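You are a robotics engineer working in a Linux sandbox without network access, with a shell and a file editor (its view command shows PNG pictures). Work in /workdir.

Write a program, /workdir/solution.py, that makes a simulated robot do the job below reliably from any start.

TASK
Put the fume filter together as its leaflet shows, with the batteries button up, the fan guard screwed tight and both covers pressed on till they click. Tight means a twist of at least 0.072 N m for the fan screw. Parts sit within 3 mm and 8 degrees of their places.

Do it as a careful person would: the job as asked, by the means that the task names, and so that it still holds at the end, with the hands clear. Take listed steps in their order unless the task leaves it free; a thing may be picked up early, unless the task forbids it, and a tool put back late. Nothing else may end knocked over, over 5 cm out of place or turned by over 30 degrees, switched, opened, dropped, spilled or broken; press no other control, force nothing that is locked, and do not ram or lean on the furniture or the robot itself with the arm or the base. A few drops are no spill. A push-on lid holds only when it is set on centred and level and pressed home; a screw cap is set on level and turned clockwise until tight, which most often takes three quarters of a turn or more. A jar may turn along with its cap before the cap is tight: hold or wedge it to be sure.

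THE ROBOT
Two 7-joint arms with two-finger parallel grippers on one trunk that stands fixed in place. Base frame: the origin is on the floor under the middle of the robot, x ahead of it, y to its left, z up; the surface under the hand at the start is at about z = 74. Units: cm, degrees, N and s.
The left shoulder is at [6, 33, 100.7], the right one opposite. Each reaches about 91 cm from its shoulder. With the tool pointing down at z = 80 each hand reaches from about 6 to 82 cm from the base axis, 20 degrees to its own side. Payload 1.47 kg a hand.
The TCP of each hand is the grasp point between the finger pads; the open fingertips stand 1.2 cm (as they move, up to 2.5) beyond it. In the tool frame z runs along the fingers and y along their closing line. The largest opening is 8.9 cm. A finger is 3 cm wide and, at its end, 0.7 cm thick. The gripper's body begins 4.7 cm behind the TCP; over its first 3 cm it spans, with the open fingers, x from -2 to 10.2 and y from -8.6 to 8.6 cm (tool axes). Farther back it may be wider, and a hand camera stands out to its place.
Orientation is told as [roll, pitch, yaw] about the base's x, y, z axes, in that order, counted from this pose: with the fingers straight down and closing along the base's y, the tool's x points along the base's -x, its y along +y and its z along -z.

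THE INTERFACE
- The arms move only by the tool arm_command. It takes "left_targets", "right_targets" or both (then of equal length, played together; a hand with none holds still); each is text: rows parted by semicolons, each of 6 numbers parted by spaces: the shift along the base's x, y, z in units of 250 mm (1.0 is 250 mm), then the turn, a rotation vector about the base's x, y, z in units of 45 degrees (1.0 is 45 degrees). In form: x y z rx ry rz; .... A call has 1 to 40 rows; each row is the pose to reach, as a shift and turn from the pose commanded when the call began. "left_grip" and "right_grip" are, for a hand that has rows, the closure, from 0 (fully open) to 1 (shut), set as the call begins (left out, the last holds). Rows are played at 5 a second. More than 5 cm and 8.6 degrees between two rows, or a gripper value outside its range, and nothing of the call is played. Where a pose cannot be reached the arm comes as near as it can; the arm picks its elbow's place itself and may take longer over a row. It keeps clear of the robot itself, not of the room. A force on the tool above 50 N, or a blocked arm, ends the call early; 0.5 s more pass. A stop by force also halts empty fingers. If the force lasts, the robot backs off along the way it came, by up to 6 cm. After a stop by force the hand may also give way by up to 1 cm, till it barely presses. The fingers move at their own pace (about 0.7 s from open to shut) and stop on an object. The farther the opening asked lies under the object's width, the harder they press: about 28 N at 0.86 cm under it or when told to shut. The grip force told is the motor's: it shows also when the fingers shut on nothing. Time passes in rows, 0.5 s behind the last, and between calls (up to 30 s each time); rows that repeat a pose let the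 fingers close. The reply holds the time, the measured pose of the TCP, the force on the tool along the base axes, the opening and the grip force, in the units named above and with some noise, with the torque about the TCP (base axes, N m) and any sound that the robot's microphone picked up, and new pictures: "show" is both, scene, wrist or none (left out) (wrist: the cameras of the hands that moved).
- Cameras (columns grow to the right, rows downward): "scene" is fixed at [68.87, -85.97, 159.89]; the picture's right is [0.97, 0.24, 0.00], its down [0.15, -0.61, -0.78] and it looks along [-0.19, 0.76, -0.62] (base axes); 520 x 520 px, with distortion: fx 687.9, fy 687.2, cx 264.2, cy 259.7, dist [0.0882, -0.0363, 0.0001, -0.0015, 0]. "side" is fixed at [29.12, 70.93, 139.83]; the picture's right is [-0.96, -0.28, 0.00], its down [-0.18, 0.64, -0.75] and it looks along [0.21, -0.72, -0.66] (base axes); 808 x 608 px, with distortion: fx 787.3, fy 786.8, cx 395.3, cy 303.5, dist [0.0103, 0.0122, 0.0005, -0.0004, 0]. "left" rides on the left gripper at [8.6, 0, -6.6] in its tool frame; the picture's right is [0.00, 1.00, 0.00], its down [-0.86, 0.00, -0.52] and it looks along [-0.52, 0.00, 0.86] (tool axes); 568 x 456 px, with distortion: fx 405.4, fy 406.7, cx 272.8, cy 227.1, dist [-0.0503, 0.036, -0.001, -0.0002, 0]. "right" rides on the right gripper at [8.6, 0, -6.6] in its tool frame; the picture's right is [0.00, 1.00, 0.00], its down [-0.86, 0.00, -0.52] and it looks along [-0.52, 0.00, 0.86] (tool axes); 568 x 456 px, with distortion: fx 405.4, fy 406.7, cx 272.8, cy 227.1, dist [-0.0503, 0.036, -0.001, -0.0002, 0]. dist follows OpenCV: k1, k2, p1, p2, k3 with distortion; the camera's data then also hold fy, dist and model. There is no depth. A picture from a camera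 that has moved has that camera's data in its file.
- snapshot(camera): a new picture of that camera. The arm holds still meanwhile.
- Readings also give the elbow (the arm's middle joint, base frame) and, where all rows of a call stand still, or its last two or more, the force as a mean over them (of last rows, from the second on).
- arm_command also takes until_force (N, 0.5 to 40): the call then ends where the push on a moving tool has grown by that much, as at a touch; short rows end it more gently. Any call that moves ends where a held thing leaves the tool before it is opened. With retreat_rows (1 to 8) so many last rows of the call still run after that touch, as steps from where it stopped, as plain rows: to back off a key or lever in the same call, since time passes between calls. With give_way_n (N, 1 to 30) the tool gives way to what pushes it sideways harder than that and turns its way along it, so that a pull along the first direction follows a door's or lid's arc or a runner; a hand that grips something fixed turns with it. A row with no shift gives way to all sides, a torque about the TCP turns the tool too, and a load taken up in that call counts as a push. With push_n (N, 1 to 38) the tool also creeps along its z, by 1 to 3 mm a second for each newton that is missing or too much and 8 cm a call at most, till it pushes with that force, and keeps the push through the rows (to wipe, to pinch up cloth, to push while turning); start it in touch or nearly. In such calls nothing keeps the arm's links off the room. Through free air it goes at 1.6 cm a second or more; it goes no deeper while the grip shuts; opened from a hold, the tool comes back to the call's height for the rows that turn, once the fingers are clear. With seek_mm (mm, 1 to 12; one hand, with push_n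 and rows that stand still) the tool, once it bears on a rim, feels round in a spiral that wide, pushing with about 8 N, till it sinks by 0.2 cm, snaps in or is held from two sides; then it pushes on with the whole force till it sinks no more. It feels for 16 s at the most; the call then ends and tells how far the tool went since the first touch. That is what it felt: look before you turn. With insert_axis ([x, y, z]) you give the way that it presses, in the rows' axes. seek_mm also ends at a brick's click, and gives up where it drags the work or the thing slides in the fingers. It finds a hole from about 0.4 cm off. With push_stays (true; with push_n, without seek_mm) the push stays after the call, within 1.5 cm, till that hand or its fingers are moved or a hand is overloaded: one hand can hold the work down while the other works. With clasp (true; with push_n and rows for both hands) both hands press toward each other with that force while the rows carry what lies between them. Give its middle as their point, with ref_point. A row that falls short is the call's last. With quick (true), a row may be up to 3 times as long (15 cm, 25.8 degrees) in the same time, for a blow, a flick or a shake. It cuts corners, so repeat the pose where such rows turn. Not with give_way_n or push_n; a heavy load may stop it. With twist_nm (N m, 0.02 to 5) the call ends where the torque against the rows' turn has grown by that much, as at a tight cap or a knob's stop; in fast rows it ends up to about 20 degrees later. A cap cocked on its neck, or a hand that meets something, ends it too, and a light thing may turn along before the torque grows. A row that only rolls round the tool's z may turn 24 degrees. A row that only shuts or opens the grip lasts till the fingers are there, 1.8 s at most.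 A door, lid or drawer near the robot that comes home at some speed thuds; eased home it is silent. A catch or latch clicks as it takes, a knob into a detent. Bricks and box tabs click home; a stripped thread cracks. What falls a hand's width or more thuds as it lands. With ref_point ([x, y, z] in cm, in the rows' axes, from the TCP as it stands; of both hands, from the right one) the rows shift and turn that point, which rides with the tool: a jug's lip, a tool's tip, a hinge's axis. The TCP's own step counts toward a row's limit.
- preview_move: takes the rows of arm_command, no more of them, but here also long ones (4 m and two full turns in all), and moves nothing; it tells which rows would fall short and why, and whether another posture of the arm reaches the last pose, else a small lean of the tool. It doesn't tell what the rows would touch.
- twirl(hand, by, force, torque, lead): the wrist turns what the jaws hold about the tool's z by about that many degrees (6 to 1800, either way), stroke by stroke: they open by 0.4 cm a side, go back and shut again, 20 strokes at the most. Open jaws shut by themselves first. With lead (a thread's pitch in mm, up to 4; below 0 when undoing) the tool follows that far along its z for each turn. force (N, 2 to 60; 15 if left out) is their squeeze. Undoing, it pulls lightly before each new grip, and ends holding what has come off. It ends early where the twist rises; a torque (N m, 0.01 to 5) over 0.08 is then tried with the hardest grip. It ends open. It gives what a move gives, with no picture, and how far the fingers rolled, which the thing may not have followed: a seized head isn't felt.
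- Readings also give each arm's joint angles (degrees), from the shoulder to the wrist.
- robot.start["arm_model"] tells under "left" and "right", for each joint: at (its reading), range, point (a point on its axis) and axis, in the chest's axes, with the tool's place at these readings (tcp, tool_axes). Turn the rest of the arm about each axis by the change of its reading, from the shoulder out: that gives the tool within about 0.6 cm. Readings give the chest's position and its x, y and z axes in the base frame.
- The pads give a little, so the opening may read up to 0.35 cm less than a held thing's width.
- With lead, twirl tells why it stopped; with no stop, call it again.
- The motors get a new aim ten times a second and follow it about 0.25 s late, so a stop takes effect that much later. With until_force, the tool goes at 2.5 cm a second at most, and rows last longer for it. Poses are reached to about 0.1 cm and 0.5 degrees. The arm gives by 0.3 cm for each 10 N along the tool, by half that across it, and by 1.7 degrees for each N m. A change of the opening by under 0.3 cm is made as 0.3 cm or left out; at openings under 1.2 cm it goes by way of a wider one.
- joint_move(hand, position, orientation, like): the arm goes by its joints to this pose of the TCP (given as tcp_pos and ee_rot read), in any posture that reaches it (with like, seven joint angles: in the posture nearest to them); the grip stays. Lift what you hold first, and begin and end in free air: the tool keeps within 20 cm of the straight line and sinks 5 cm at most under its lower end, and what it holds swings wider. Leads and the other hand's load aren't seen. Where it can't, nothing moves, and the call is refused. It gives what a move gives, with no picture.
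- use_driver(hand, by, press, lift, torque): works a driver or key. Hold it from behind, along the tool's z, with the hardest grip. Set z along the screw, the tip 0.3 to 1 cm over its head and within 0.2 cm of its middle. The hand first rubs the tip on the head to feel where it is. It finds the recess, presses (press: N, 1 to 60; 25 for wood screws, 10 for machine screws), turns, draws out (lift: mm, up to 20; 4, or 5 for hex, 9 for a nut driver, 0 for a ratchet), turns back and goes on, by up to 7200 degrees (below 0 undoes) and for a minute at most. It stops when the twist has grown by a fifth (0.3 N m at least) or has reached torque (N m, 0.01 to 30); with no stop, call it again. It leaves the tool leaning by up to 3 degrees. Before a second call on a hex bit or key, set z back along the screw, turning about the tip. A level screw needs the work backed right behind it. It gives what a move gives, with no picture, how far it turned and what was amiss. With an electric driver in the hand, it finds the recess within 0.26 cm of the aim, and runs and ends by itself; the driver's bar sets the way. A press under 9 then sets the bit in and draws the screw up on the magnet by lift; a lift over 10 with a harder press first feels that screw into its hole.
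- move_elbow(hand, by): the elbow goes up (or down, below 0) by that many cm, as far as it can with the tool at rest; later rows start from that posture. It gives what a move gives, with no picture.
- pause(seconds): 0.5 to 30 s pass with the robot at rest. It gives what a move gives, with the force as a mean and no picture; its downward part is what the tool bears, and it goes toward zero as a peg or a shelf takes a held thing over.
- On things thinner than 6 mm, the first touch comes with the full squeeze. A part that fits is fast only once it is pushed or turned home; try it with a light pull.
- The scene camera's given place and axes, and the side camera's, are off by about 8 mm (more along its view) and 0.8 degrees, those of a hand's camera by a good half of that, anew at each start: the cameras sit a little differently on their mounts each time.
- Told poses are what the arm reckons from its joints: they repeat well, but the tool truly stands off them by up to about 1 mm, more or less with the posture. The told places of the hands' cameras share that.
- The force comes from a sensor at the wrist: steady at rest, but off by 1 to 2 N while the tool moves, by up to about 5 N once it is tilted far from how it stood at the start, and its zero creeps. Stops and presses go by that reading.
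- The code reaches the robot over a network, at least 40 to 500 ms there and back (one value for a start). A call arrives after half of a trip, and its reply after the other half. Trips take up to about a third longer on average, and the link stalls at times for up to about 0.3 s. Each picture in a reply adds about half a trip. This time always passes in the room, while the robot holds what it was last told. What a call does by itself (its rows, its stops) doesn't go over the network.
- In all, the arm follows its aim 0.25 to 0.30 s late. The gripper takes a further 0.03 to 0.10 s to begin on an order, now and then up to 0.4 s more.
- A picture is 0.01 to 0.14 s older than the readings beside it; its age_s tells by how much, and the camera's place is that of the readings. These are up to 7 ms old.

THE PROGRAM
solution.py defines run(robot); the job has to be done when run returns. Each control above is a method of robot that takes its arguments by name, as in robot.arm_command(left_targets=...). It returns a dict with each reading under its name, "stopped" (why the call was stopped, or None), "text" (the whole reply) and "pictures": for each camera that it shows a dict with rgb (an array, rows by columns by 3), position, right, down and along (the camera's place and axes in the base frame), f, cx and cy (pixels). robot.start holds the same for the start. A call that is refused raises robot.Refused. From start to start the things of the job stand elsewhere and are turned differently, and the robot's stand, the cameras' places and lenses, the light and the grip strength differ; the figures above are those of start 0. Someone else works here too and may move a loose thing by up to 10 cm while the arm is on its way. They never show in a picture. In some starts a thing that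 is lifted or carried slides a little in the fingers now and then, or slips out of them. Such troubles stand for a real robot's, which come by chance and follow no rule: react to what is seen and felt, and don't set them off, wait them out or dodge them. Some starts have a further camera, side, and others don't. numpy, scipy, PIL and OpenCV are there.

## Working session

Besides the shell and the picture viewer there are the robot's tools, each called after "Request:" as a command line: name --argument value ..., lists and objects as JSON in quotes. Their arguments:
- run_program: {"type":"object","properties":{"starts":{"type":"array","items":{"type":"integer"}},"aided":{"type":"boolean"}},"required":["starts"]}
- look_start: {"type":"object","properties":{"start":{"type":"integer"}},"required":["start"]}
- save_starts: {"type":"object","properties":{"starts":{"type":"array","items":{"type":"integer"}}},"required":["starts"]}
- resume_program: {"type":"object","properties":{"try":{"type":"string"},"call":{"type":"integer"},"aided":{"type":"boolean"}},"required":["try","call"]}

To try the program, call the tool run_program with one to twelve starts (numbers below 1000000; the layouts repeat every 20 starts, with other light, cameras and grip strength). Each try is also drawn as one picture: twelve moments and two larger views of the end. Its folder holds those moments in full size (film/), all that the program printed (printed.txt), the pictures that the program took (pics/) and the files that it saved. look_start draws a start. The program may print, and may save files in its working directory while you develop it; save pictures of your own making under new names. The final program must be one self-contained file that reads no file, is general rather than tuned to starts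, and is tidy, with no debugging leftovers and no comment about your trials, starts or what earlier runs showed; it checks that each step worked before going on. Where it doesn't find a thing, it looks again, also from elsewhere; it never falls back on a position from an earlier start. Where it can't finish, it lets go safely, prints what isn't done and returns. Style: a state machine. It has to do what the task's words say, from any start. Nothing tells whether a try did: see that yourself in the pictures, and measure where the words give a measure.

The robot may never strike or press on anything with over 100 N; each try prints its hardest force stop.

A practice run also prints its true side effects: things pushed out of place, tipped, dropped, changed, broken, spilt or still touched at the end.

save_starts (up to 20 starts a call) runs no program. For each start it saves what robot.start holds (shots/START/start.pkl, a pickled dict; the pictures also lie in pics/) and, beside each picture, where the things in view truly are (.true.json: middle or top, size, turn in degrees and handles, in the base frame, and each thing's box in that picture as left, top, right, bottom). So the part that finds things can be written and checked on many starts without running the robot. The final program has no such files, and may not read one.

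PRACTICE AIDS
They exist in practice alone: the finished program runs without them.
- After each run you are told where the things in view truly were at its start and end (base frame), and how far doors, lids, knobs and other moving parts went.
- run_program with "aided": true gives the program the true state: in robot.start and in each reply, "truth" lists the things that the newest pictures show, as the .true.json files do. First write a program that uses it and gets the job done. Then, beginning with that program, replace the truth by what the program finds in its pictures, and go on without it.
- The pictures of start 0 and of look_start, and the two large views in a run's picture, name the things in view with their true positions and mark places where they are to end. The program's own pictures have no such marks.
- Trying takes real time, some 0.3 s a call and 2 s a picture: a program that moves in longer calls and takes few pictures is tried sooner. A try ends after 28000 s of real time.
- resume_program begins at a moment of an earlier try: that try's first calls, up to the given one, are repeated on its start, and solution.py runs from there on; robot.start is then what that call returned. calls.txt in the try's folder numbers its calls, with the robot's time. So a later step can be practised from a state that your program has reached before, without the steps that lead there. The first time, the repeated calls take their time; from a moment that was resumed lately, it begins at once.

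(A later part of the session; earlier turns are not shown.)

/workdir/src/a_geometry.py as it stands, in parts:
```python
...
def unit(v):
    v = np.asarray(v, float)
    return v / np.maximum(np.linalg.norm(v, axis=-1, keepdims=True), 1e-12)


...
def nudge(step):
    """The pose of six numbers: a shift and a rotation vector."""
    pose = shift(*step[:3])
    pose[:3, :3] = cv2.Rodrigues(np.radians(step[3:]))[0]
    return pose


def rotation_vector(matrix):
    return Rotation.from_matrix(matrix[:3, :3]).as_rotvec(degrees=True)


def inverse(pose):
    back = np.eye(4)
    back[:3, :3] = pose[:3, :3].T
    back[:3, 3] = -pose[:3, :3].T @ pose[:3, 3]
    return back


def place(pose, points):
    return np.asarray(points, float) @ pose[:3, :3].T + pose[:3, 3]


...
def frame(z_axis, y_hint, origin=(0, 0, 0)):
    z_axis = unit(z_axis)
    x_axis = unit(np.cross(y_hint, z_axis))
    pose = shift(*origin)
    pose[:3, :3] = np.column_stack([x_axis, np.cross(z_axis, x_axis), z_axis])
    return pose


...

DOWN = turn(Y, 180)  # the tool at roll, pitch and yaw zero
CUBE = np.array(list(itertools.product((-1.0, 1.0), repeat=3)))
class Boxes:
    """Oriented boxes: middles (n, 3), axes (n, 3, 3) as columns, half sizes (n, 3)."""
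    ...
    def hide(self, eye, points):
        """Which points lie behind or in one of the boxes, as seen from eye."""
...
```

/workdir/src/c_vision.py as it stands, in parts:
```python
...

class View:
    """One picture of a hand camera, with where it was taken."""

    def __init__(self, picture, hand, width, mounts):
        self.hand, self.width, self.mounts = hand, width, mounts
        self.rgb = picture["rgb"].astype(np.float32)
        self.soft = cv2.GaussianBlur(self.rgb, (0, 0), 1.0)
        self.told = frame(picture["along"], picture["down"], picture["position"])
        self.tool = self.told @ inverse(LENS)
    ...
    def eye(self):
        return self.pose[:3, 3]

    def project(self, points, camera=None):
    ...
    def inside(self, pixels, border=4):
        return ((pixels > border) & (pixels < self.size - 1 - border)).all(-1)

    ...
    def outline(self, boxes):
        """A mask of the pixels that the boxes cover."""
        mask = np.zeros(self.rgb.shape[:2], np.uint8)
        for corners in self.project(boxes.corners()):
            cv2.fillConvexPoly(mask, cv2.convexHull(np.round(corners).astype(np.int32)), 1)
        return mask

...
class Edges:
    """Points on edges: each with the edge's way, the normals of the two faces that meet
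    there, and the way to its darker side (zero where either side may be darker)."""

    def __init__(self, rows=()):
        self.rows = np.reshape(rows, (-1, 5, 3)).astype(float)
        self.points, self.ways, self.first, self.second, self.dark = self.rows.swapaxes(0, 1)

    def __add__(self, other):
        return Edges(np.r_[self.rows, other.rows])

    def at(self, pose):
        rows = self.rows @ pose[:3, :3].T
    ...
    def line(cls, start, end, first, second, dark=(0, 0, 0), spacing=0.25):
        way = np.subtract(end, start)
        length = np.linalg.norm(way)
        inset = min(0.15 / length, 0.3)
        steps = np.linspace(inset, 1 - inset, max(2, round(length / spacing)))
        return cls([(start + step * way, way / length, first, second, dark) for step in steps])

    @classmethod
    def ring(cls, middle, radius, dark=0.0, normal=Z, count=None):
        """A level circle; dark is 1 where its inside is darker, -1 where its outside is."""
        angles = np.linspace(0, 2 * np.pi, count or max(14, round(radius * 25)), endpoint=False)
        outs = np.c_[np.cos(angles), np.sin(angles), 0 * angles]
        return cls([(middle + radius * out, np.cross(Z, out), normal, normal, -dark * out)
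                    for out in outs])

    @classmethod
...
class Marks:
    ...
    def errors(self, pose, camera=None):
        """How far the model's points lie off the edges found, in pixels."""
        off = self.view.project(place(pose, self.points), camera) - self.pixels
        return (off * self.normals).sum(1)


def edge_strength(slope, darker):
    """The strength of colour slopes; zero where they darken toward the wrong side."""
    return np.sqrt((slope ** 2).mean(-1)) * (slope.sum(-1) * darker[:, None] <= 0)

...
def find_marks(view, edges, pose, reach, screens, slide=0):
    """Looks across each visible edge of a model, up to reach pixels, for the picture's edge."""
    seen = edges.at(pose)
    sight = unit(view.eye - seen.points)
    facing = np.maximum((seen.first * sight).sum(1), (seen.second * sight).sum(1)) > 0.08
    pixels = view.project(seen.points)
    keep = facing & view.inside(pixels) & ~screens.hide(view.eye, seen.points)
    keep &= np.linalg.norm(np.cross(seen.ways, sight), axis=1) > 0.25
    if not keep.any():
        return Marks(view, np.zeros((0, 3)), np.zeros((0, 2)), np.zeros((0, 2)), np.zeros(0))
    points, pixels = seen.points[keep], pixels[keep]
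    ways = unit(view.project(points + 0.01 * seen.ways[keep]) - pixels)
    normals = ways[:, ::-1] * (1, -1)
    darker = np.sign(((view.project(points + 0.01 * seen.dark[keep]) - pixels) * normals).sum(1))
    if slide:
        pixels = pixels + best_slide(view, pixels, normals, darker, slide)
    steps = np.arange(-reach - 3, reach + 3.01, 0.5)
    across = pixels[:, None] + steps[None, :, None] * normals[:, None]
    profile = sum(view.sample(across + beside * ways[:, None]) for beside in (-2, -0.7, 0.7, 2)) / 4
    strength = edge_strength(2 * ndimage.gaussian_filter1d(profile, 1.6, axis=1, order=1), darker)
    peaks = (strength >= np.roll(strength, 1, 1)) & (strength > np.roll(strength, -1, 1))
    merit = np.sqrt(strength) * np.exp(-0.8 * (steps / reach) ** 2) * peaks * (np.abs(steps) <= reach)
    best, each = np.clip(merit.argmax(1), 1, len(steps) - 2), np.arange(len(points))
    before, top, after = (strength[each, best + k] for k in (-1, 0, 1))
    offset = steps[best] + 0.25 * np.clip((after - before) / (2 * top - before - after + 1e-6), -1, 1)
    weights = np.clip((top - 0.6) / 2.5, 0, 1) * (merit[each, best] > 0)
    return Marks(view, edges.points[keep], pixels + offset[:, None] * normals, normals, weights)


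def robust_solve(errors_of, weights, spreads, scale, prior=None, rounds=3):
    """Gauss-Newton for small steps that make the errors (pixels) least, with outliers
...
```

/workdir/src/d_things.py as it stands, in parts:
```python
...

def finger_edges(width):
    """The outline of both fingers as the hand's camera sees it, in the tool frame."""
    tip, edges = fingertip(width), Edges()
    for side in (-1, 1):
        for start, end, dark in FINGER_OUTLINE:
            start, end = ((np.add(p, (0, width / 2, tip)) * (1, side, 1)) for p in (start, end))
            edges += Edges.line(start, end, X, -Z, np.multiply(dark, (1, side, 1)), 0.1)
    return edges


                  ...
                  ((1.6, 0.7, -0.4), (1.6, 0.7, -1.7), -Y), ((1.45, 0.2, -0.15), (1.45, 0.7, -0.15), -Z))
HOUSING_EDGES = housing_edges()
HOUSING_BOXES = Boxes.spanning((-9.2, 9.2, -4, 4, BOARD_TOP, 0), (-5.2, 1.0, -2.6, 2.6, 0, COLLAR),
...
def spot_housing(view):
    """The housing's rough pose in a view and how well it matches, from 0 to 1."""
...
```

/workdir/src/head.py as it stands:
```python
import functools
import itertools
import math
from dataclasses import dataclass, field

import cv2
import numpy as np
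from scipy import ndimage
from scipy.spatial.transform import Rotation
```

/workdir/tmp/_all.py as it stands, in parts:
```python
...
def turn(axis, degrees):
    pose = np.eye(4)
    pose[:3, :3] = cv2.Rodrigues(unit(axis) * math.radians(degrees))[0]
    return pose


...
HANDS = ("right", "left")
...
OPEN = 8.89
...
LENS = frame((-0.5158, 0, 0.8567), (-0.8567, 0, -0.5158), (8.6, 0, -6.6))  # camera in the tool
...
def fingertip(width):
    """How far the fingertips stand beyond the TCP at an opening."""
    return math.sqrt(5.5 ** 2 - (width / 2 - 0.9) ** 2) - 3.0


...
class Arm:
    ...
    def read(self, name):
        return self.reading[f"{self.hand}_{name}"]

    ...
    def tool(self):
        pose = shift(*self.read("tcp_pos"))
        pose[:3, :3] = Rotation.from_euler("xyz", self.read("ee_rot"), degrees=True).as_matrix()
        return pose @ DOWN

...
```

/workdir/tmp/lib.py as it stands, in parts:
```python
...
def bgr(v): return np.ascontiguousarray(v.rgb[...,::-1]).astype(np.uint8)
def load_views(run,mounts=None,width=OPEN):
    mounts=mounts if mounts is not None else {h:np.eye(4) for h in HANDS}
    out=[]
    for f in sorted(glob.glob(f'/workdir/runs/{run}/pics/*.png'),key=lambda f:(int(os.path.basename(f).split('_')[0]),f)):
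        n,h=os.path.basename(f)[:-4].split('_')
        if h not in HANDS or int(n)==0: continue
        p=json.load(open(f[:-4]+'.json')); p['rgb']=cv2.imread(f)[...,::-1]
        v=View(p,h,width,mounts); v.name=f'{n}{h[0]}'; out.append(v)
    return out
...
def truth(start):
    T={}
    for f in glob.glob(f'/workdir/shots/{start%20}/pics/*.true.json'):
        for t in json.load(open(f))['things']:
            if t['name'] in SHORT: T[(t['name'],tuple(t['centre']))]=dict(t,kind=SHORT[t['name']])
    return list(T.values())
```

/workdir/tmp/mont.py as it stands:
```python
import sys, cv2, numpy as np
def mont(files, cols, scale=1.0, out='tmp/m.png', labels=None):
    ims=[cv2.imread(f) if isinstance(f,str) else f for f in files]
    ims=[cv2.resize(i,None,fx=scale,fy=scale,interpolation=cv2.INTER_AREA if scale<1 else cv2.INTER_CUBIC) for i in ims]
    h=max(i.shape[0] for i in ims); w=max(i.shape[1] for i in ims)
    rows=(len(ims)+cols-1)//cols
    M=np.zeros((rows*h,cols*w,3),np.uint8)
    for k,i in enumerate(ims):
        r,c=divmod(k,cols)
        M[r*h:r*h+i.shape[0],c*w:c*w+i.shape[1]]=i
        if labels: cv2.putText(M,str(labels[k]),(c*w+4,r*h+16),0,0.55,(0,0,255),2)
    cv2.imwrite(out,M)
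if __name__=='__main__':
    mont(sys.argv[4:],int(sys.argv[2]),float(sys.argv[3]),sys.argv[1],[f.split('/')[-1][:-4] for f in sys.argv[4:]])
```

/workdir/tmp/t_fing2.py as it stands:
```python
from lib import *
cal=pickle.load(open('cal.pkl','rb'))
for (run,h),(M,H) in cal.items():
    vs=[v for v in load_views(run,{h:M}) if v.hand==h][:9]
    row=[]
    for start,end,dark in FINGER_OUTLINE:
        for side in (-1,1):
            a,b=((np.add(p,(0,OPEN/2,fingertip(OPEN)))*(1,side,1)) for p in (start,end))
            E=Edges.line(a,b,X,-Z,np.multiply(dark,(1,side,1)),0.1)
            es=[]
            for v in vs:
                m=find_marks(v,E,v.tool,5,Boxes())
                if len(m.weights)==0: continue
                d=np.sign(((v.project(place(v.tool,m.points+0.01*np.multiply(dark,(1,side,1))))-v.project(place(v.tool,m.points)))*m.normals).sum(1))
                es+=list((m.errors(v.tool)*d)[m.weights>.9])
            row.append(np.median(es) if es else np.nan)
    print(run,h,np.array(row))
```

View /workdir/tmp/m.png

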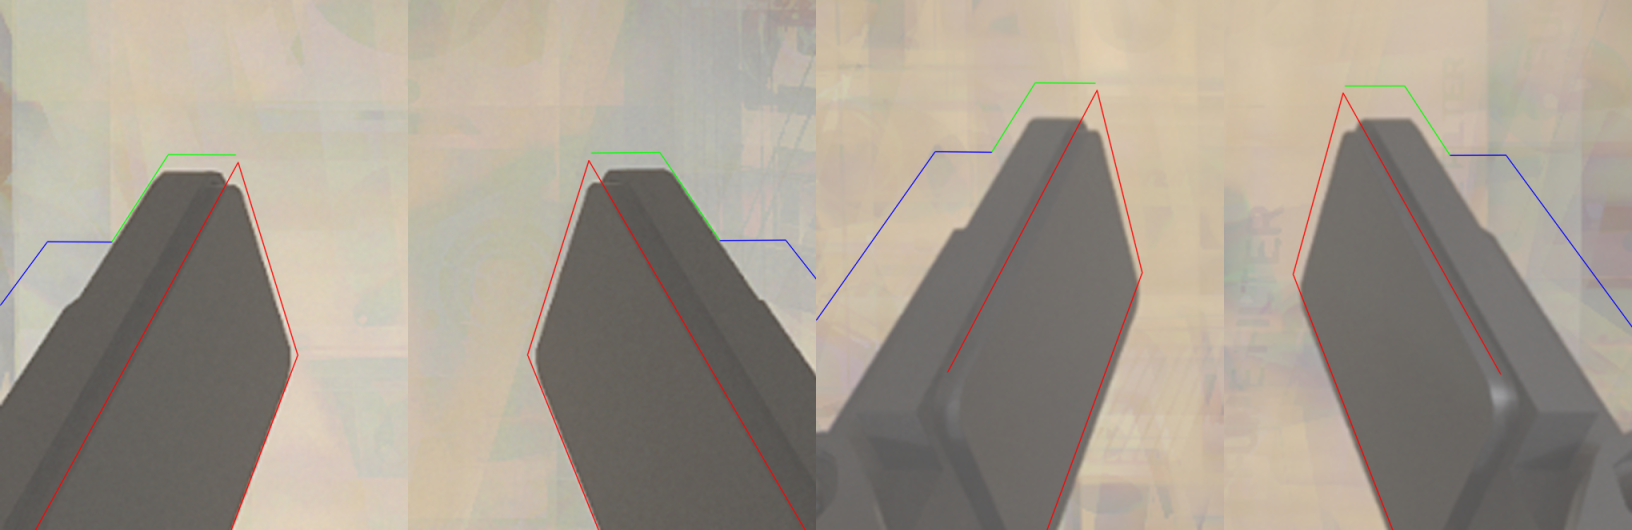

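```bash
cd /workdir; python3 - <<'EOF'
import re
p='src/c_vision.py'; s=open(p).read()
s=s.replace('''    """Points on edges: each with the edge's way, the normals of the two faces that meet
    there, and the way to its darker side (zero where either side may be darker)."""
''','''    """Points on edges: each with the edge's way, the normals of the two faces that meet
    there, and the way to its darker side (zero where either side may be darker).
    Between the facets of a round wall an edge shows only as part of the outline."""
''')
s=s.replace('''    def ring(cls, middle, radius, dark=0.0, normal=Z, count=None):
        """A level circle; dark is 1 where its inside is darker, -1 where its outside is."""
        angles = np.linspace(0, 2 * np.pi, count or max(14, round(radius * 25)), endpoint=False)
        outs = np.c_[np.cos(angles), np.sin(angles), 0 * angles]
        return cls([(middle + radius * out, np.cross(Z, out), normal, normal, -dark * out)
                    for out in outs])
''','''    def ring(cls, middle, radius, dark=0.0, normal=Z, rim=False):
        """A level circle; dark is 1 where its inside is darker, -1 where its outside is."""
        return cls([(middle + radius * out, np.cross(Z, out), normal, out if rim else normal,
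                     -dark * out) for out in compass(max(14, round(radius * 25)))])

    @classmethod
    def wall(cls, radius, low, high, dark=0.0, spacing=0.25):
        """A round wall about the z axis, dark as for a ring."""
        outs, edges = compass(36), cls()
        for one, two in zip(outs, np.roll(outs, 1, 0)):
            out = unit(one + two)
            edges += cls.line(radius * out + low * Z, radius * out + high * Z, one, two,
                              -dark * out, spacing)
        return edges

    @classmethod
    def cylinder(cls, radius, low, high, spacing=0.25):
        return (cls.wall(radius, low, high, spacing=spacing) + cls.ring(high * Z, radius, rim=True)
                + cls.ring(low * Z, radius, normal=-Z, rim=True))
''')
s=s.replace('''    facing = np.maximum((seen.first * sight).sum(1), (seen.second * sight).sum(1)) > 0.08
''','''    first, second = (seen.first * sight).sum(1), (seen.second * sight).sum(1)
    bend = 1 - (seen.first * seen.second).sum(1)
    facing = np.where((bend > 1e-6) & (bend < 0.1), first * second < 0, np.maximum(first, second) > 0.08)
''')
s=s.replace('''    keep = facing & view.inside(pixels) & ~screens.hide(view.eye, seen.points)
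    keep &= np.linalg.norm(np.cross(seen.ways, sight), axis=1) > 0.25
''','''    keep = facing & view.inside(pixels) & (np.linalg.norm(np.cross(seen.ways, sight), axis=1) > 0.25)
    keep[keep] = ~screens.hide(view.eye, seen.points[keep])
''')
s=s.replace('''        return (off * self.normals).sum(1)
''','''        return (off * self.normals).sum(1)

    def support(self, pose, tolerance=0.9):
        """How many of the model's points have an edge right there."""
        return float(self.weights @ (np.abs(self.errors(pose)) < tolerance))
''')
s=s.rstrip()+'''


FAR = ((5, 25), (4, 8), (3, 0), (3, 0), (2, 0), (2, 0))  # rounds of a fit: reach and slide
NEAR = ((4, 7), (4, 0), (3, 0), (2, 0))


@dataclass
class Fit:
    pose: np.ndarray
    marks: list

    @property
    def count(self):
        return sum(len(marks.points) for marks in self.marks)

    @property
    def share(self):
        """The share of the model's visible edges that the pictures bear out."""
        return sum(marks.support(self.pose) for marks in self.marks) / max(self.count, 12)


def fit_pose(views, edges, guess, spreads, rounds, screens=Boxes()):
    """Moves a model from a guess, good to its spreads, till its edges lie on the pictures'."""
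    step = np.zeros(6)
    for reach, slide in rounds:
        marks = [find_marks(view, edges, guess @ nudge(step), reach, screens + view.fingers(), slide)
                 for view in views]
        step = step + robust_solve(
            lambda more: np.concatenate([m.errors(guess @ nudge(step + more)) for m in marks]),
            np.concatenate([m.weights for m in marks]), spreads, 30 if slide else reach / 2.5, step)
    return Fit(guess @ nudge(step), marks)


'''
open(p,'w').write(s)
p='src/a_geometry.py'; s=open(p).read()
s=s.replace('''DOWN = turn''','''def compass(count):
    """Level unit vectors, evenly spread."""
    angles = np.linspace(0, 2 * np.pi, count, endpoint=False)
    return np.c_[np.cos(angles), np.sin(angles), np.zeros(count)]


DOWN = turn''')
open(p,'w').write(s)
EOF
cat > src/e_calibration.py <<'EOF'
# --------------------------------------------------------------------------- calibration

def mark_housing(view, housing):
    """The housing's edges in a view whose camera may sit well off its told place."""
    guesses = [view.pose @ nudge((0, 0, depth, 0, 0, roll)) @ inverse(view.pose) @ housing
               for depth in (-0.7, 0, 0.7) for roll in (-1, 0, 1)]
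    fits = [fit_pose([view], HOUSING_EDGES, guess, (3,) * 6, FAR, view.fingers(0.6)) for guess in guesses]
    return max(fits, key=lambda fit: fit.share)


def calibrate(views, housing):
    """Sets one camera's mount from its views of the housing and of its own open fingers.
    Returns the housing's pose, or None where too few views show it."""
    hand, mounts = views[0].hand, views[0].mounts
    fits = [mark_housing(view, housing) for view in views]
    seen = [fit.marks[0] for fit in fits if fit.share > 0.75 and fit.count > 200]
    if len(seen) < 4:
        return None
    fingers = []

    def errors(values):
        mount, pose, wobbles = nudge(values[:6]), housing @ nudge(values[6:12]), values[12:]
        return np.concatenate(
            [marks.errors(pose, marks.view.told @ mount @ nudge(wobble))
             for marks, wobble in zip(seen, wobbles.reshape(-1, 6))]
            + [marks.errors(marks.view.tool, marks.view.told @ mount) for marks in fingers])

    spreads = np.r_[(0.6,) * 6, 2, 2, 1, 0.1, 0.1, 3, np.tile((0.04,) * 3 + (0.08,) * 3, len(seen))]
    values = np.zeros(len(spreads))
    for scale, slide in ((100, None), (20, None), (3, None), (10, 16), (3, 4), (1, 0), (1, 0)):
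        if slide is not None:
            fingers = [find_marks(view, FINGER_EDGES, view.tool, 3, Boxes(), slide) for view in views]
        weights = np.concatenate([marks.weights for marks in seen]
                                 + [FINGER_WEIGHT * marks.weights for marks in fingers])
        values = values + robust_solve(lambda more: errors(values + more), weights, spreads, scale, values)
        mounts[hand] = nudge(values[:6])
    return housing @ nudge(values[6:12])


EOF
python3 - <<'EOF'
p='/workdir/src/d_things.py'; s=open(p).read()
a=s.index('def finger_edges'); b=s.index('HOUSING_EDGES = ')
s=s[:a]+'''def finger_edges():
    """The outline of the open fingers as the hand's camera sees it, in the tool frame."""
    edges = Edges()
    for side in (-1, 1):
        for start, end, dark in FINGER_OUTLINE:
            start, end = (np.add(p, (0, OPEN / 2, fingertip(OPEN))) * (1, side, 1) for p in (start, end))
            edges += Edges.line(start, end, X, -Z, dark * (1, side, 1), 0.1)
    return edges


FINGER_OUTLINE = (((-1.1, 0, -0.095), (1.1, 0, -0.095), -Z), ((-1.48, 0, -0.4), (-1.48, 0, -3.0), X),
                  ((1.6, 0.675, -0.4), (1.6, 0.675, -1.7), -Y), ((1.45, 0.2, -0.09), (1.45, 0.7, -0.09), -Z))
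FINGER_EDGES, FINGER_WEIGHT = finger_edges(), 0.05
'''+s[b:]
open(p,'w').write(s)
EOF
cd tmp; python3 t_fing2.py; cat > t_cal.py <<'EOF'
from lib import *
import time
out={}
for run,st in (('008_start5',5),('008_start14',14),('008_start18',18)):
    V=load_views(run)
    H=[t for t in truth(st) if t['kind']=='H'][0]['centre']
    for h in HANDS:
        vs=[v for v in V if v.hand==h]
        k=1 if h=='right' else 0
        P,m=spot_housing(vs[k+1])
        use=[v for v in vs[:k+9] if np.linalg.norm(v.project(P[:3,3])-v.centre)<(25 if v.eye[2]<100 else 150)]
        t=time.time(); Q=calibrate(use,P); M=vs[0].mounts[h]; out[run,h]=(M,Q)
        print(run,h,M[:3,3],rotation_vector(M),Q[:3,3]-H,rotation_vector(Q),round(time.time()-t,1))
pickle.dump(out,open('cal2.pkl','wb'))
EOF
python3 t_cal.py; sed 's/cal.pkl/cal2.pkl/' t_fing2.py > t_fing3.py; python3 t_fing3.py
```

```text
008_start5 right [ 0.319  0.102 -0.3    0.527  0.067 -0.73   1.135 -0.061]
008_start5 left [ 0.166  0.091  0.57  -0.103 -0.527  0.226  0.146  0.725]
008_start14 right [-0.346 -0.637  0.063  0.009  0.053 -0.048 -0.361 -0.601]
008_start14 left [ 0.432  0.474  0.452 -0.04  -0.523  0.18   0.321  0.949]
008_start18 right [-0.054 -0.639  0.256 -0.402  0.062  0.542  0.214  0.427]
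008_start18 left [-1.239 -2.522  3.831  2.129  1.465 -4.124  2.883 -4.047]
008_start5 right [-0.313  0.349  0.394] [-0.166 -0.047  0.449] [ 0.075 -0.016  1.633] [  0.127  -0.092 -90.003] 2.7
008_start5 left [-0.238  0.559 -0.603] [ 0.095 -0.313 -0.451] [0.03  0.063 1.637] [  0.091  -0.113 -89.946] 2.4
008_start14 right [-0.358  0.035  0.073] [-0.339  0.009  0.246] [0.049 0.027 1.633] [  0.094   0.046 -89.946] 2.4
008_start14 left [-0.077 -0.725  0.597] [ 0.015  0.359 -0.119] [-0.017  0.141  1.596] [  0.102   0.056 -89.974] 2.5
008_start18 right [-0.085  0.242  0.567] [ 0.024 -0.553  0.222] [-0.03  -0.02   1.653] [  0.105  -0.093 -89.96 ] 2.9
008_start18 left [-0.202  0.748 -0.704] [-0.026  0.279 -0.326] [0.122 0.022 1.465] [  0.114  -0.055 -89.808] 2.7
008_start5 right [-0.008 -0.171 -0.017  0.038 -0.034 -0.266  0.436  0.189]
008_start5 left [-0.157 -0.031  0.16   0.126 -0.12   0.11   0.234  0.343]
008_start14 right [-0.004 -0.118  0.091  0.01   0.034 -0.068  0.086  0.044]
008_start14 left [-0.107  0.031  0.078  0.15  -0.129  0.099  0.071  0.18 ]
008_start18 right [-0.058 -0.125  0.102  0.073  0.099 -0.039  0.334  0.406]
008_start18 left [ 0.031 -0.177  3.819  2.643  1.365 -4.841 -0.406 -5.034]
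```

```bash
cd /workdir/tmp; python3 - <<'EOF'
from lib import *
for s in range(20):
    r=pickle.load(open(f'../shots/{s}/start.pkl','rb'))
    print(s,r['left_grip_width'],r['right_grip_width'],r['left_tcp_pos'],r['left_ee_rot'],r['right_tcp_pos'],r['right_ee_rot'],[round(r['pictures'][h]['f']) for h in HANDS])
EOF
python3 mont.py m.png 3 1 ../runs/008_start18/pics/000_left.png ../runs/008_start18/pics/079_left.png ../runs/008_start18/pics/099_left.png; grep -n -i "left" ../runs/008_start18/calls.txt | head -8 | cut -c1-200
```

```text
0 8.89 8.89 [43.56, 30.87, 102.47] [0.0, 0.0, 0.0] [38.66, -6.11, 109.06] [0.0, 0.0, 0.1] [405, 405]
1 8.88 8.88 [41.62, 20.16, 106.35] [0.0, -0.1, -0.1] [43.58, -15.58, 103.08] [0.0, 0.0, 0.1] [405, 405]
2 8.88 8.88 [40.44, 22.48, 107.18] [0.0, 0.0, 0.0] [38.31, -8.09, 109.35] [0.0, 0.0, 0.0] [405, 405]
3 8.89 8.89 [40.69, 22.03, 104.5] [0.0, 0.0, 0.1] [42.66, -18.01, 108.04] [0.0, -0.1, 0.0] [405, 405]
4 8.88 8.88 [44.18, 30.03, 104.3] [0.0, 0.0, 0.0] [45.56, -8.07, 101.44] [0.0, 0.0, 0.1] [405, 405]
5 8.88 8.88 [42.41, 30.47, 105.74] [0.0, 0.0, 0.1] [38.68, -6.03, 109.62] [0.0, 0.0, 0.1] [405, 405]
6 8.88 8.88 [37.29, 27.41, 108.07] [0.0, 0.0, 0.1] [38.5, -7.48, 108.18] [0.1, -0.1, 0.0] [405, 405]
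7 8.88 8.88 [38.0, 9.56, 106.66] [0.0, 0.0, 0.1] [39.46, -24.24, 104.6] [0.0, 0.0, 0.0] [405, 405]
8 8.89 8.89 [42.89, 17.38, 107.41] [0.0, 0.0, 0.0] [38.75, -25.44, 110.79] [0.2, -0.5, -0.2] [405, 405]
9 8.88 8.88 [38.49, 25.68, 107.37] [0.1, 0.0, -0.1] [38.91, -4.52, 105.52] [0.0, 0.0, 0.0] [405, 405]
10 8.88 8.88 [37.39, 11.68, 106.75] [0.1, 0.2, 0.2] [39.26, -24.44, 106.13] [0.2, -0.2, 0.3] [405, 405]
11 8.89 8.89 [39.19, 24.56, 106.65] [0.3, 0.1, -0.2] [43.46, -15.84, 103.52] [0.0, 0.0, 0.1] [405, 405]
12 8.88 8.88 [42.33, 18.69, 106.16] [0.0, 0.0, 0.1] [41.78, -19.82, 103.62] [0.0, 0.1, 0.1] [405, 405]
13 8.88 8.88 [40.58, 22.19, 109.55] [-0.1, 0.0, 0.0] [37.74, -10.13, 109.18] [0.2, 0.0, 0.0] [405, 405]
14 8.89 8.89 [35.25, 17.08, 109.53] [0.0, 0.0, 0.0] [45.28, -9.65, 104.23] [0.0, -0.1, 0.1] [405, 405]
15 8.88 8.88 [36.56, 14.22, 108.11] [-0.2, -0.2, 0.0] [43.22, -16.45, 104.28] [0.1, 0.1, 0.1] [405, 405]
16 8.88 8.88 [41.99, 19.43, 106.49] [0.0, 0.0, 0.0] [43.19, -16.49, 105.39] [0.0, 0.0, 0.1] [405, 405]
17 8.88 8.88 [40.36, 30.52, 105.76] [0.0, 0.0, 0.0] [45.14, -10.35, 104.33] [0.0, 0.0, 0.0] [405, 405]
18 8.88 8.88 [33.01, 62.58, 102.0] [0.0, 0.0, 0.0] [43.37, -16.15, 106.56] [0.0, -0.1, 0.1] [405, 405]
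19 8.88 8.88 [40.47, 22.52, 104.18] [0.0, 0.0, 0.1] [42.98, -17.27, 101.83] [0.0, 0.0, 0.0] [405, 405]
```

View /workdir/tmp/m.png

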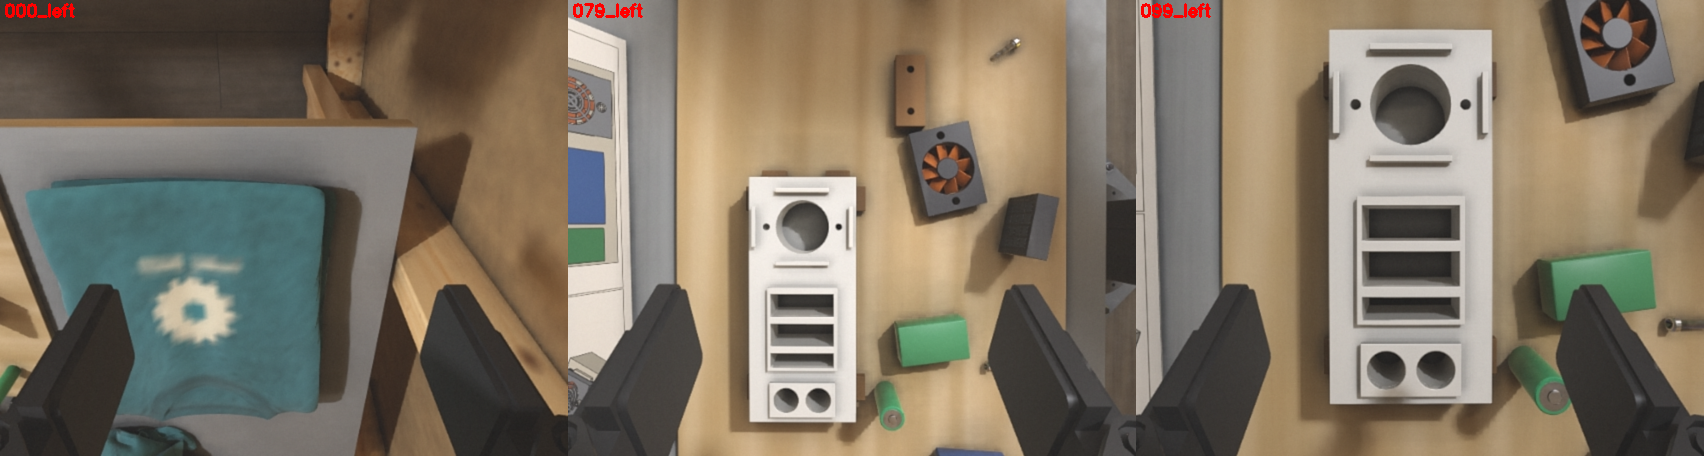

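```bash
cd /workdir/tmp; cat > t_f4.py <<'EOF'
from lib import *
cal=pickle.load(open('cal2.pkl','rb'))
for (run,h),(M,H) in cal.items():
    mounts={h:M}
    vs=[v for v in load_views(run,mounts) if v.hand==h][:9]
    p=np.zeros(6)
    for reach,slide in ((8,16),(8,0),(5,0),(3,0),(3,0)):
        mounts[h]=M@nudge(p)
        ms=[find_marks(v,FINGER_EDGES,v.tool,reach,Boxes(),slide) for v in vs]
        f=lambda q:np.concatenate([m.errors(m.view.tool,m.view.told@M@nudge(q)) for m in ms])
        p=p+robust_solve(lambda s:f(p+s),np.concatenate([m.weights for m in ms]),(.5,.5,.5,.02,.02,.1),reach,p)
    print(run,h,p,np.median(np.abs(f(p))),vs[0].focal,vs[0].centre,vs[0].dist)
EOF
python3 t_f4.py; cat ../runs/008_start18/pics/079_left.json
```

```text
008_start5 right [-0.003  0.    -0.001  0.002 -0.001 -0.041] 0.09858285255555473 [405.4 406.7] [272.8 227.1] [-0.05   0.036 -0.001 -0.     0.   ]
008_start5 left [ 0.001 -0.001 -0.001 -0.005  0.004  0.025] 0.1283800570723186 [405.4 406.7] [272.8 227.1] [-0.05   0.036 -0.001 -0.     0.   ]
008_start14 right [-0.001 -0.001  0.     0.001 -0.002 -0.015] 0.08233868233415206 [405.4 406.7] [272.8 227.1] [-0.05   0.036 -0.001 -0.     0.   ]
008_start14 left [ 0.001  0.001 -0.001  0.002  0.007  0.043] 0.08155958264006971 [405.4 406.7] [272.8 227.1] [-0.05   0.036 -0.001 -0.     0.   ]
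008_start18 right [ 0.     0.002 -0.     0.    -0.002 -0.003] 0.12054754798966691 [405.4 406.7] [272.8 227.1] [-0.05   0.036 -0.001 -0.     0.   ]
008_start18 left [ 0.004 -0.184 -0.112 -0.002  0.001  0.215] 0.09900623608593262 [405.4 406.7] [272.8 227.1] [-0.05   0.036 -0.001 -0.     0.   ]
{"position": [58.59, -3.79, 107.93], "right": [-1.0, 0.0019, -0.0034], "down": [0.0019, 1.0, 0.0026], "along": [0.0034, 0.0026, -1.0], "f": 405.4, "cx": 272.8, "cy": 227.1, "fy": 406.7, "dist": [-0.0503, 0.036, -0.001, -0.0002, 0], "model": "radial", "age_s": 0.054}
```

```bash
cd /workdir/tmp; cat > t_f5.py <<'EOF'
from lib import *
cal=pickle.load(open('cal2.pkl','rb'))
for key,fix in ((('008_start18','left'),[0.004,-0.184,-0.112,0,0,.215]),(('008_start14','left'),[0]*6)):
    M,H=cal[key]; h=key[1]
    mounts={h:M@nudge(fix)}
    vs=[v for v in load_views(key[0],mounts) if v.hand==h][:9]
    for v in vs:
        f=mark_housing(v,H)
        if f.share>.8 and f.count>200:
            print(v.name,Rotation.from_matrix((v.tool@inverse(DOWN))[:3,:3]).as_euler('xyz',degrees=True).round(),v.tool[:3,3].round(),f.pose[:3,3],rotation_vector(f.pose@turn(Z,90)),round(f.share,2))
EOF
python3 t_f5.py; sed -n 75,112p ../runs/008_start18/calls.txt | cut -c1-220 | grep joint_move
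```

```text
079l [-0. 31. 90.] [59.  0. 98.] [61.646  2.296 78.511] [ 0.217 -0.285 -0.031] 0.98
081l [-0. 31. 90.] [59. 13. 98.] [61.594  2.327 78.453] [ 0.116  0.05  -0.045] 0.98
090l [ 0. -0.  0.] [60.  2. 89.] [61.411  2.512 78.361] [ 0.134 -0.155  0.058] 0.99
095l [ 0. -0. 90.] [62.  2. 87.] [61.629  2.347 78.338] [-0.092 -0.068  0.012] 1.0
099l [ 0. 31. 90.] [62.  6. 87.] [61.615  2.319 78.482] [ 0.168 -0.09  -0.028] 1.0
104l [  0.  15. 180.] [61.  3. 89.] [61.843  2.526 78.414] [ 0.005 -0.333 -0.044] 0.99
109l [  0.  -0. -90.] [62.  3. 87.] [61.613  2.747 78.393] [ 0.053 -0.325 -0.005] 1.0
101l [ 0. 31. 90.] [59.  6. 98.] [61.492  7.669 78.525] [0.055 0.    0.031] 0.98
104l [ 0. 31. 90.] [58. 19. 98.] [61.446  7.661 78.514] [ 0.335 -0.29   0.026] 0.99
112l [0. 0. 0.] [60.  8. 89.] [61.474  7.632 78.469] [ 0.139 -0.032  0.068] 0.97
116l [ 0. -0. 90.] [62.  7. 87.] [61.511  7.625 78.473] [-0.016 -0.036  0.007] 1.0
121l [-0. 31. 90.] [61. 12. 87.] [61.482  7.662 78.502] [0.152 0.017 0.026] 1.0
126l [  -0.   15. -180.] [60.  8. 89.] [61.487  7.625 78.506] [0.154 0.053 0.014] 1.0
130l [  0.   0. -90.] [61.  8. 87.] [61.472  7.649 78.492] [ 0.151 -0.102  0.002] 1.0
75 99.4 s joint_move
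79 103.7 s joint_move
83 109.8 s joint_move
87 114.6 s joint_move
91 122.2 s joint_move
95 126.6 s joint_move
99 131.3 s joint_move
103 135.2 s joint_move
107 139.9 s joint_move
111 145.7 s joint_move
```

```bash
cd /workdir; python3 - <<'EOF'
p='src/c_vision.py'; s=open(p).read()
a=s.index('class View:'); b=s.index('    @property\n    def eye')
s=s[:a]+'''@dataclass
class Mount:
    """How a hand's camera and its fingers stand off their told poses."""
    camera: np.ndarray = field(default_factory=lambda: np.eye(4))
    tool: np.ndarray = field(default_factory=lambda: np.eye(4))


class View:
    """One picture of a hand camera, with where it was taken."""

    def __init__(self, picture, width, mount):
        self.width, self.mount = width, mount
        self.rgb = picture["rgb"].astype(np.float32)
        self.soft = cv2.GaussianBlur(self.rgb, (0, 0), 1.0)
        self.told = frame(picture["along"], picture["down"], picture["position"])
        self.focal = np.array([picture["f"], picture.get("fy", picture["f"])])
        self.centre = np.array([picture["cx"], picture["cy"]])
        self.dist = np.array(picture.get("dist", np.zeros(5)), float)
        self.size = np.array(self.rgb.shape[1::-1])

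    @property
    def pose(self):
        return self.told @ self.mount.camera

    @property
    def tool(self):
        return self.told @ inverse(LENS) @ self.mount.tool

'''+s[b:]
open(p,'w').write(s)
EOF
cat > src/e_calibration.py <<'EOF'
# --------------------------------------------------------------------------- calibration

def mark_housing(view, housing):
    """The housing's edges in a view whose camera may sit well off its told place."""
    guesses = [view.pose @ nudge((0, 0, depth, 0, 0, roll)) @ inverse(view.pose) @ housing
               for depth in (-0.7, 0, 0.7) for roll in (-1, 0, 1)]
    fits = [fit_pose([view], HOUSING_EDGES, guess, (3,) * 6, FAR, view.fingers(0.6)) for guess in guesses]
    return max(fits, key=lambda fit: fit.share)


def calibrate(views, housing):
    """Sets one hand's mount from its views of the housing and of its own open fingers.
    Returns the housing's pose, or None where too few views show it."""
    mount = views[0].mount
    fits = [mark_housing(view, housing) for view in views]
    seen = [fit.marks[0] for fit in fits if fit.share > 0.75 and fit.count > 200]
    if len(seen) < 4:
        return None

    def errors(values):
        camera, tool, pose, *wobbles = (nudge(step) for step in values.reshape(-1, 6))
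        return np.concatenate(
            [marks.errors(housing @ pose, marks.view.told @ camera @ wobble)
             for marks, wobble in zip(seen, wobbles)]
            + [marks.errors(inverse(LENS) @ tool, camera) for marks in fingers])

    spreads = np.ravel([(0.6,) * 6, (0.1, 0.1, 0.04, 0.03, 0.03, 0.1), (2, 2, 1, 0.1, 0.1, 3)]
                       + [(0.04,) * 3 + (0.08,) * 3] * len(seen))
    values = np.zeros(len(spreads))
    for reach, slide in ((100, 0), (20, 0), (3, 0), (8, 16), (8, 0), (5, 0), (3, 0), (2, 0)):
        fingers = [find_marks(view, FINGER_EDGES, view.tool, reach, Boxes(), slide)
                   for view in views if values.any() and reach < 10 and (slide or fingers)]
        weights = np.concatenate([marks.weights for marks in seen + fingers])
        values = values + robust_solve(lambda more: errors(values + more), weights, spreads,
                                       reach if reach > 3 else 1.0, values)
        mount.camera, mount.tool = nudge(values[:6]), nudge(values[6:12])
    return housing @ nudge(values[12:18])


EOF
python3 - <<'EOF'
p='/workdir/src/e_calibration.py'; s=open(p).read()
a=s.index('    def errors(values)'); b=s.index('    return housing @ nudge(values[12:18])')
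s=s[:a]+'''    spreads = np.ravel([(0.6,) * 6, (0.1, 0.1, 0.04, 0.03, 0.03, 0.1), (2, 2, 1, 0.1, 0.1, 3)]
                       + [(0.04,) * 3 + (0.08,) * 3] * len(seen))

    def errors(values, fingers):
        camera, tool, pose, *wobbles = (nudge(step) for step in values.reshape(-1, 6))
        return np.concatenate(
            [marks.errors(housing @ pose, marks.view.told @ camera @ wobble)
             for marks, wobble in zip(seen, wobbles)]
            + [marks.errors(inverse(LENS) @ tool, camera) for marks in fingers])

    def improved(values, scale, fingers):
        weights = np.concatenate([marks.weights for marks in seen + fingers])
        values = values + robust_solve(lambda more: errors(values + more, fingers),
                                       weights, spreads, scale, values)
        mount.camera, mount.tool = nudge(values[:6]), nudge(values[6:12])
        return values

    values = np.zeros(len(spreads))
    for scale in (100, 20, 3, 1):
        values = improved(values, scale, [])
    for reach, slide in ((8, 16), (8, 0), (5, 0), (3, 0), (2, 0)):
        fingers = [find_marks(view, FINGER_EDGES, view.tool, reach, Boxes(), slide) for view in views]
        values = improved(values, 0.7 * reach, fingers)
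'''+s[b:]
open(p,'w').write(s)
p='/workdir/src/d_things.py'; s=open(p).read()
s=s.replace('FINGER_EDGES, FINGER_WEIGHT = finger_edges(), 0.05','FINGER_EDGES = finger_edges()').replace('(1.45, 0.2, -0.09), (1.45, 0.7, -0.09)','(1.45, 0.2, -0.082), (1.45, 0.7, -0.082)')
open(p,'w').write(s)
p='/workdir/tmp/lib.py'; s=open(p).read()
s=s.replace("{h:np.eye(4) for h in HANDS}","{h:Mount() for h in HANDS}").replace("v=View(p,h,width,mounts); v.name","v=View(p,width,mounts[h]); v.hand=h; v.name")
open(p,'w').write(s)
EOF
cd tmp; cat > t_cal.py <<'EOF'
from lib import *
import time
out={}
for run,st in (('008_start5',5),('008_start14',14),('008_start18',18)):
    V=load_views(run)
    H=[t for t in truth(st) if t['kind']=='H'][0]['centre']
    for h in HANDS:
        vs=[v for v in V if v.hand==h]
        k=1 if h=='right' else 0
        P,m=spot_housing(vs[k+1])
        use=[v for v in vs[:k+9] if np.linalg.norm(v.project(P[:3,3])-v.centre)<(25 if v.eye[2]<100 else 150)]
        t=time.time(); Q=calibrate(use,P); M=vs[0].mount; out[run,h]=(M.camera,M.tool,Q)
        print(run,h,M.camera[:3,3],rotation_vector(M.camera),'tool',M.tool[:3,3],rotation_vector(M.tool),'H',Q[:3,3]-H,rotation_vector(Q@turn(Z,90)),round(time.time()-t,1))
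pickle.dump(out,open('cal2.pkl','wb'))
EOF
python3 t_cal.py
```

```text
008_start5 right [-0.312  0.353  0.396] [-0.158 -0.054  0.438] tool [-0.005  0.001 -0.001] [-0.007 -0.003  0.028] H [ 0.074 -0.016  1.631] [ 0.025 -0.141  0.006] 3.0
008_start5 left [-0.24   0.559 -0.598] [ 0.082 -0.296 -0.442] tool [-0.006  0.001  0.001] [ 0.006  0.006 -0.002] H [0.028 0.065 1.632] [-0.01  -0.133  0.049] 2.8
008_start14 right [-0.351  0.04   0.071] [-0.333 -0.013  0.246] tool [-0.004  0.002 -0.005] [-0.006 -0.    -0.004] H [0.048 0.027 1.635] [ 0.089 -0.029  0.049] 2.6
008_start14 left [-0.081 -0.724  0.6  ] [ 0.021  0.385 -0.099] tool [-0.004  0.001  0.002] [ 0.011 -0.002  0.   ] H [-0.02   0.14   1.592] [ 0.099 -0.03   0.013] 2.6
008_start18 right [-0.071  0.235  0.561] [ 0.021 -0.58   0.221] tool [ 0.009  0.009 -0.004] [-0.006 -0.    -0.01 ] H [-0.03  -0.018  1.657] [ 0.005 -0.131  0.035] 2.9
008_start18 left [-0.173  0.751 -0.732] [-0.036  0.225 -0.118] tool [-0.206  0.015 -0.027] [ 0.005  0.002 -0.02 ] H [0.117 0.022 1.492] [ 0.047 -0.122 -0.019] 2.6
```

```bash
cd /workdir/tmp; cat >> lib.py <<'EOF'
def calibrated(run):
    cal=pickle.load(open('/workdir/tmp/cal2.pkl','rb'))
    return load_views(run,{h:Mount(*cal[run,h][:2]) for h in HANDS}),{h:cal[run,h][2] for h in HANDS}
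def draw(v,edges,pose,im=None,S=1,col=(0,0,255),screens=Boxes()):
    im=cv2.resize(bgr(v),None,fx=S,fy=S,interpolation=cv2.INTER_CUBIC) if im is None else im
    m=find_marks(v,edges,pose,2,screens)
    for q in (v.project(place(pose,m.points))+.5)*S-.5: cv2.circle(im,tuple((q*16).astype(int)),12,col,-1,16,4)
    return im
def crop(im,c,r):
    return cv2.getRectSubPix(im,(2*r,2*r),(float(c[0]),float(c[1])))
def gamma(im,g=.7): return (255*(im/255.)**g).astype(np.uint8)
EOF
cat > t_m1.py <<'EOF'
from lib import *
ims=[]
for run,st in (('008_start5',5),('008_start14',14),('008_start18',18)):
    V,H=calibrated(run)
    for t in truth(st):
        if t['kind'] in('screw','battery','driver'):
            c=np.array(t['centre'])
            best=sorted([v for v in V if np.linalg.norm(v.project(c)-v.centre)<90],key=lambda v:np.linalg.norm(v.eye-c))[:2]
            for v in best:
                r={'screw':40,'battery':70,'driver':100}[t['kind']]
                im=cv2.resize(crop(bgr(v),v.project(c),r),(260,260),interpolation=cv2.INTER_CUBIC)
                cv2.putText(im,f"{st} {v.name} {t['tilt']}",(3,14),0,.5,(0,0,255),1); ims.append((t['kind'],im))
mont([i for k,i in sorted(ims,key=lambda a:a[0])],7,1,'m.png')
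EOF
python3 t_m1.py
```

```text
(no output)
```

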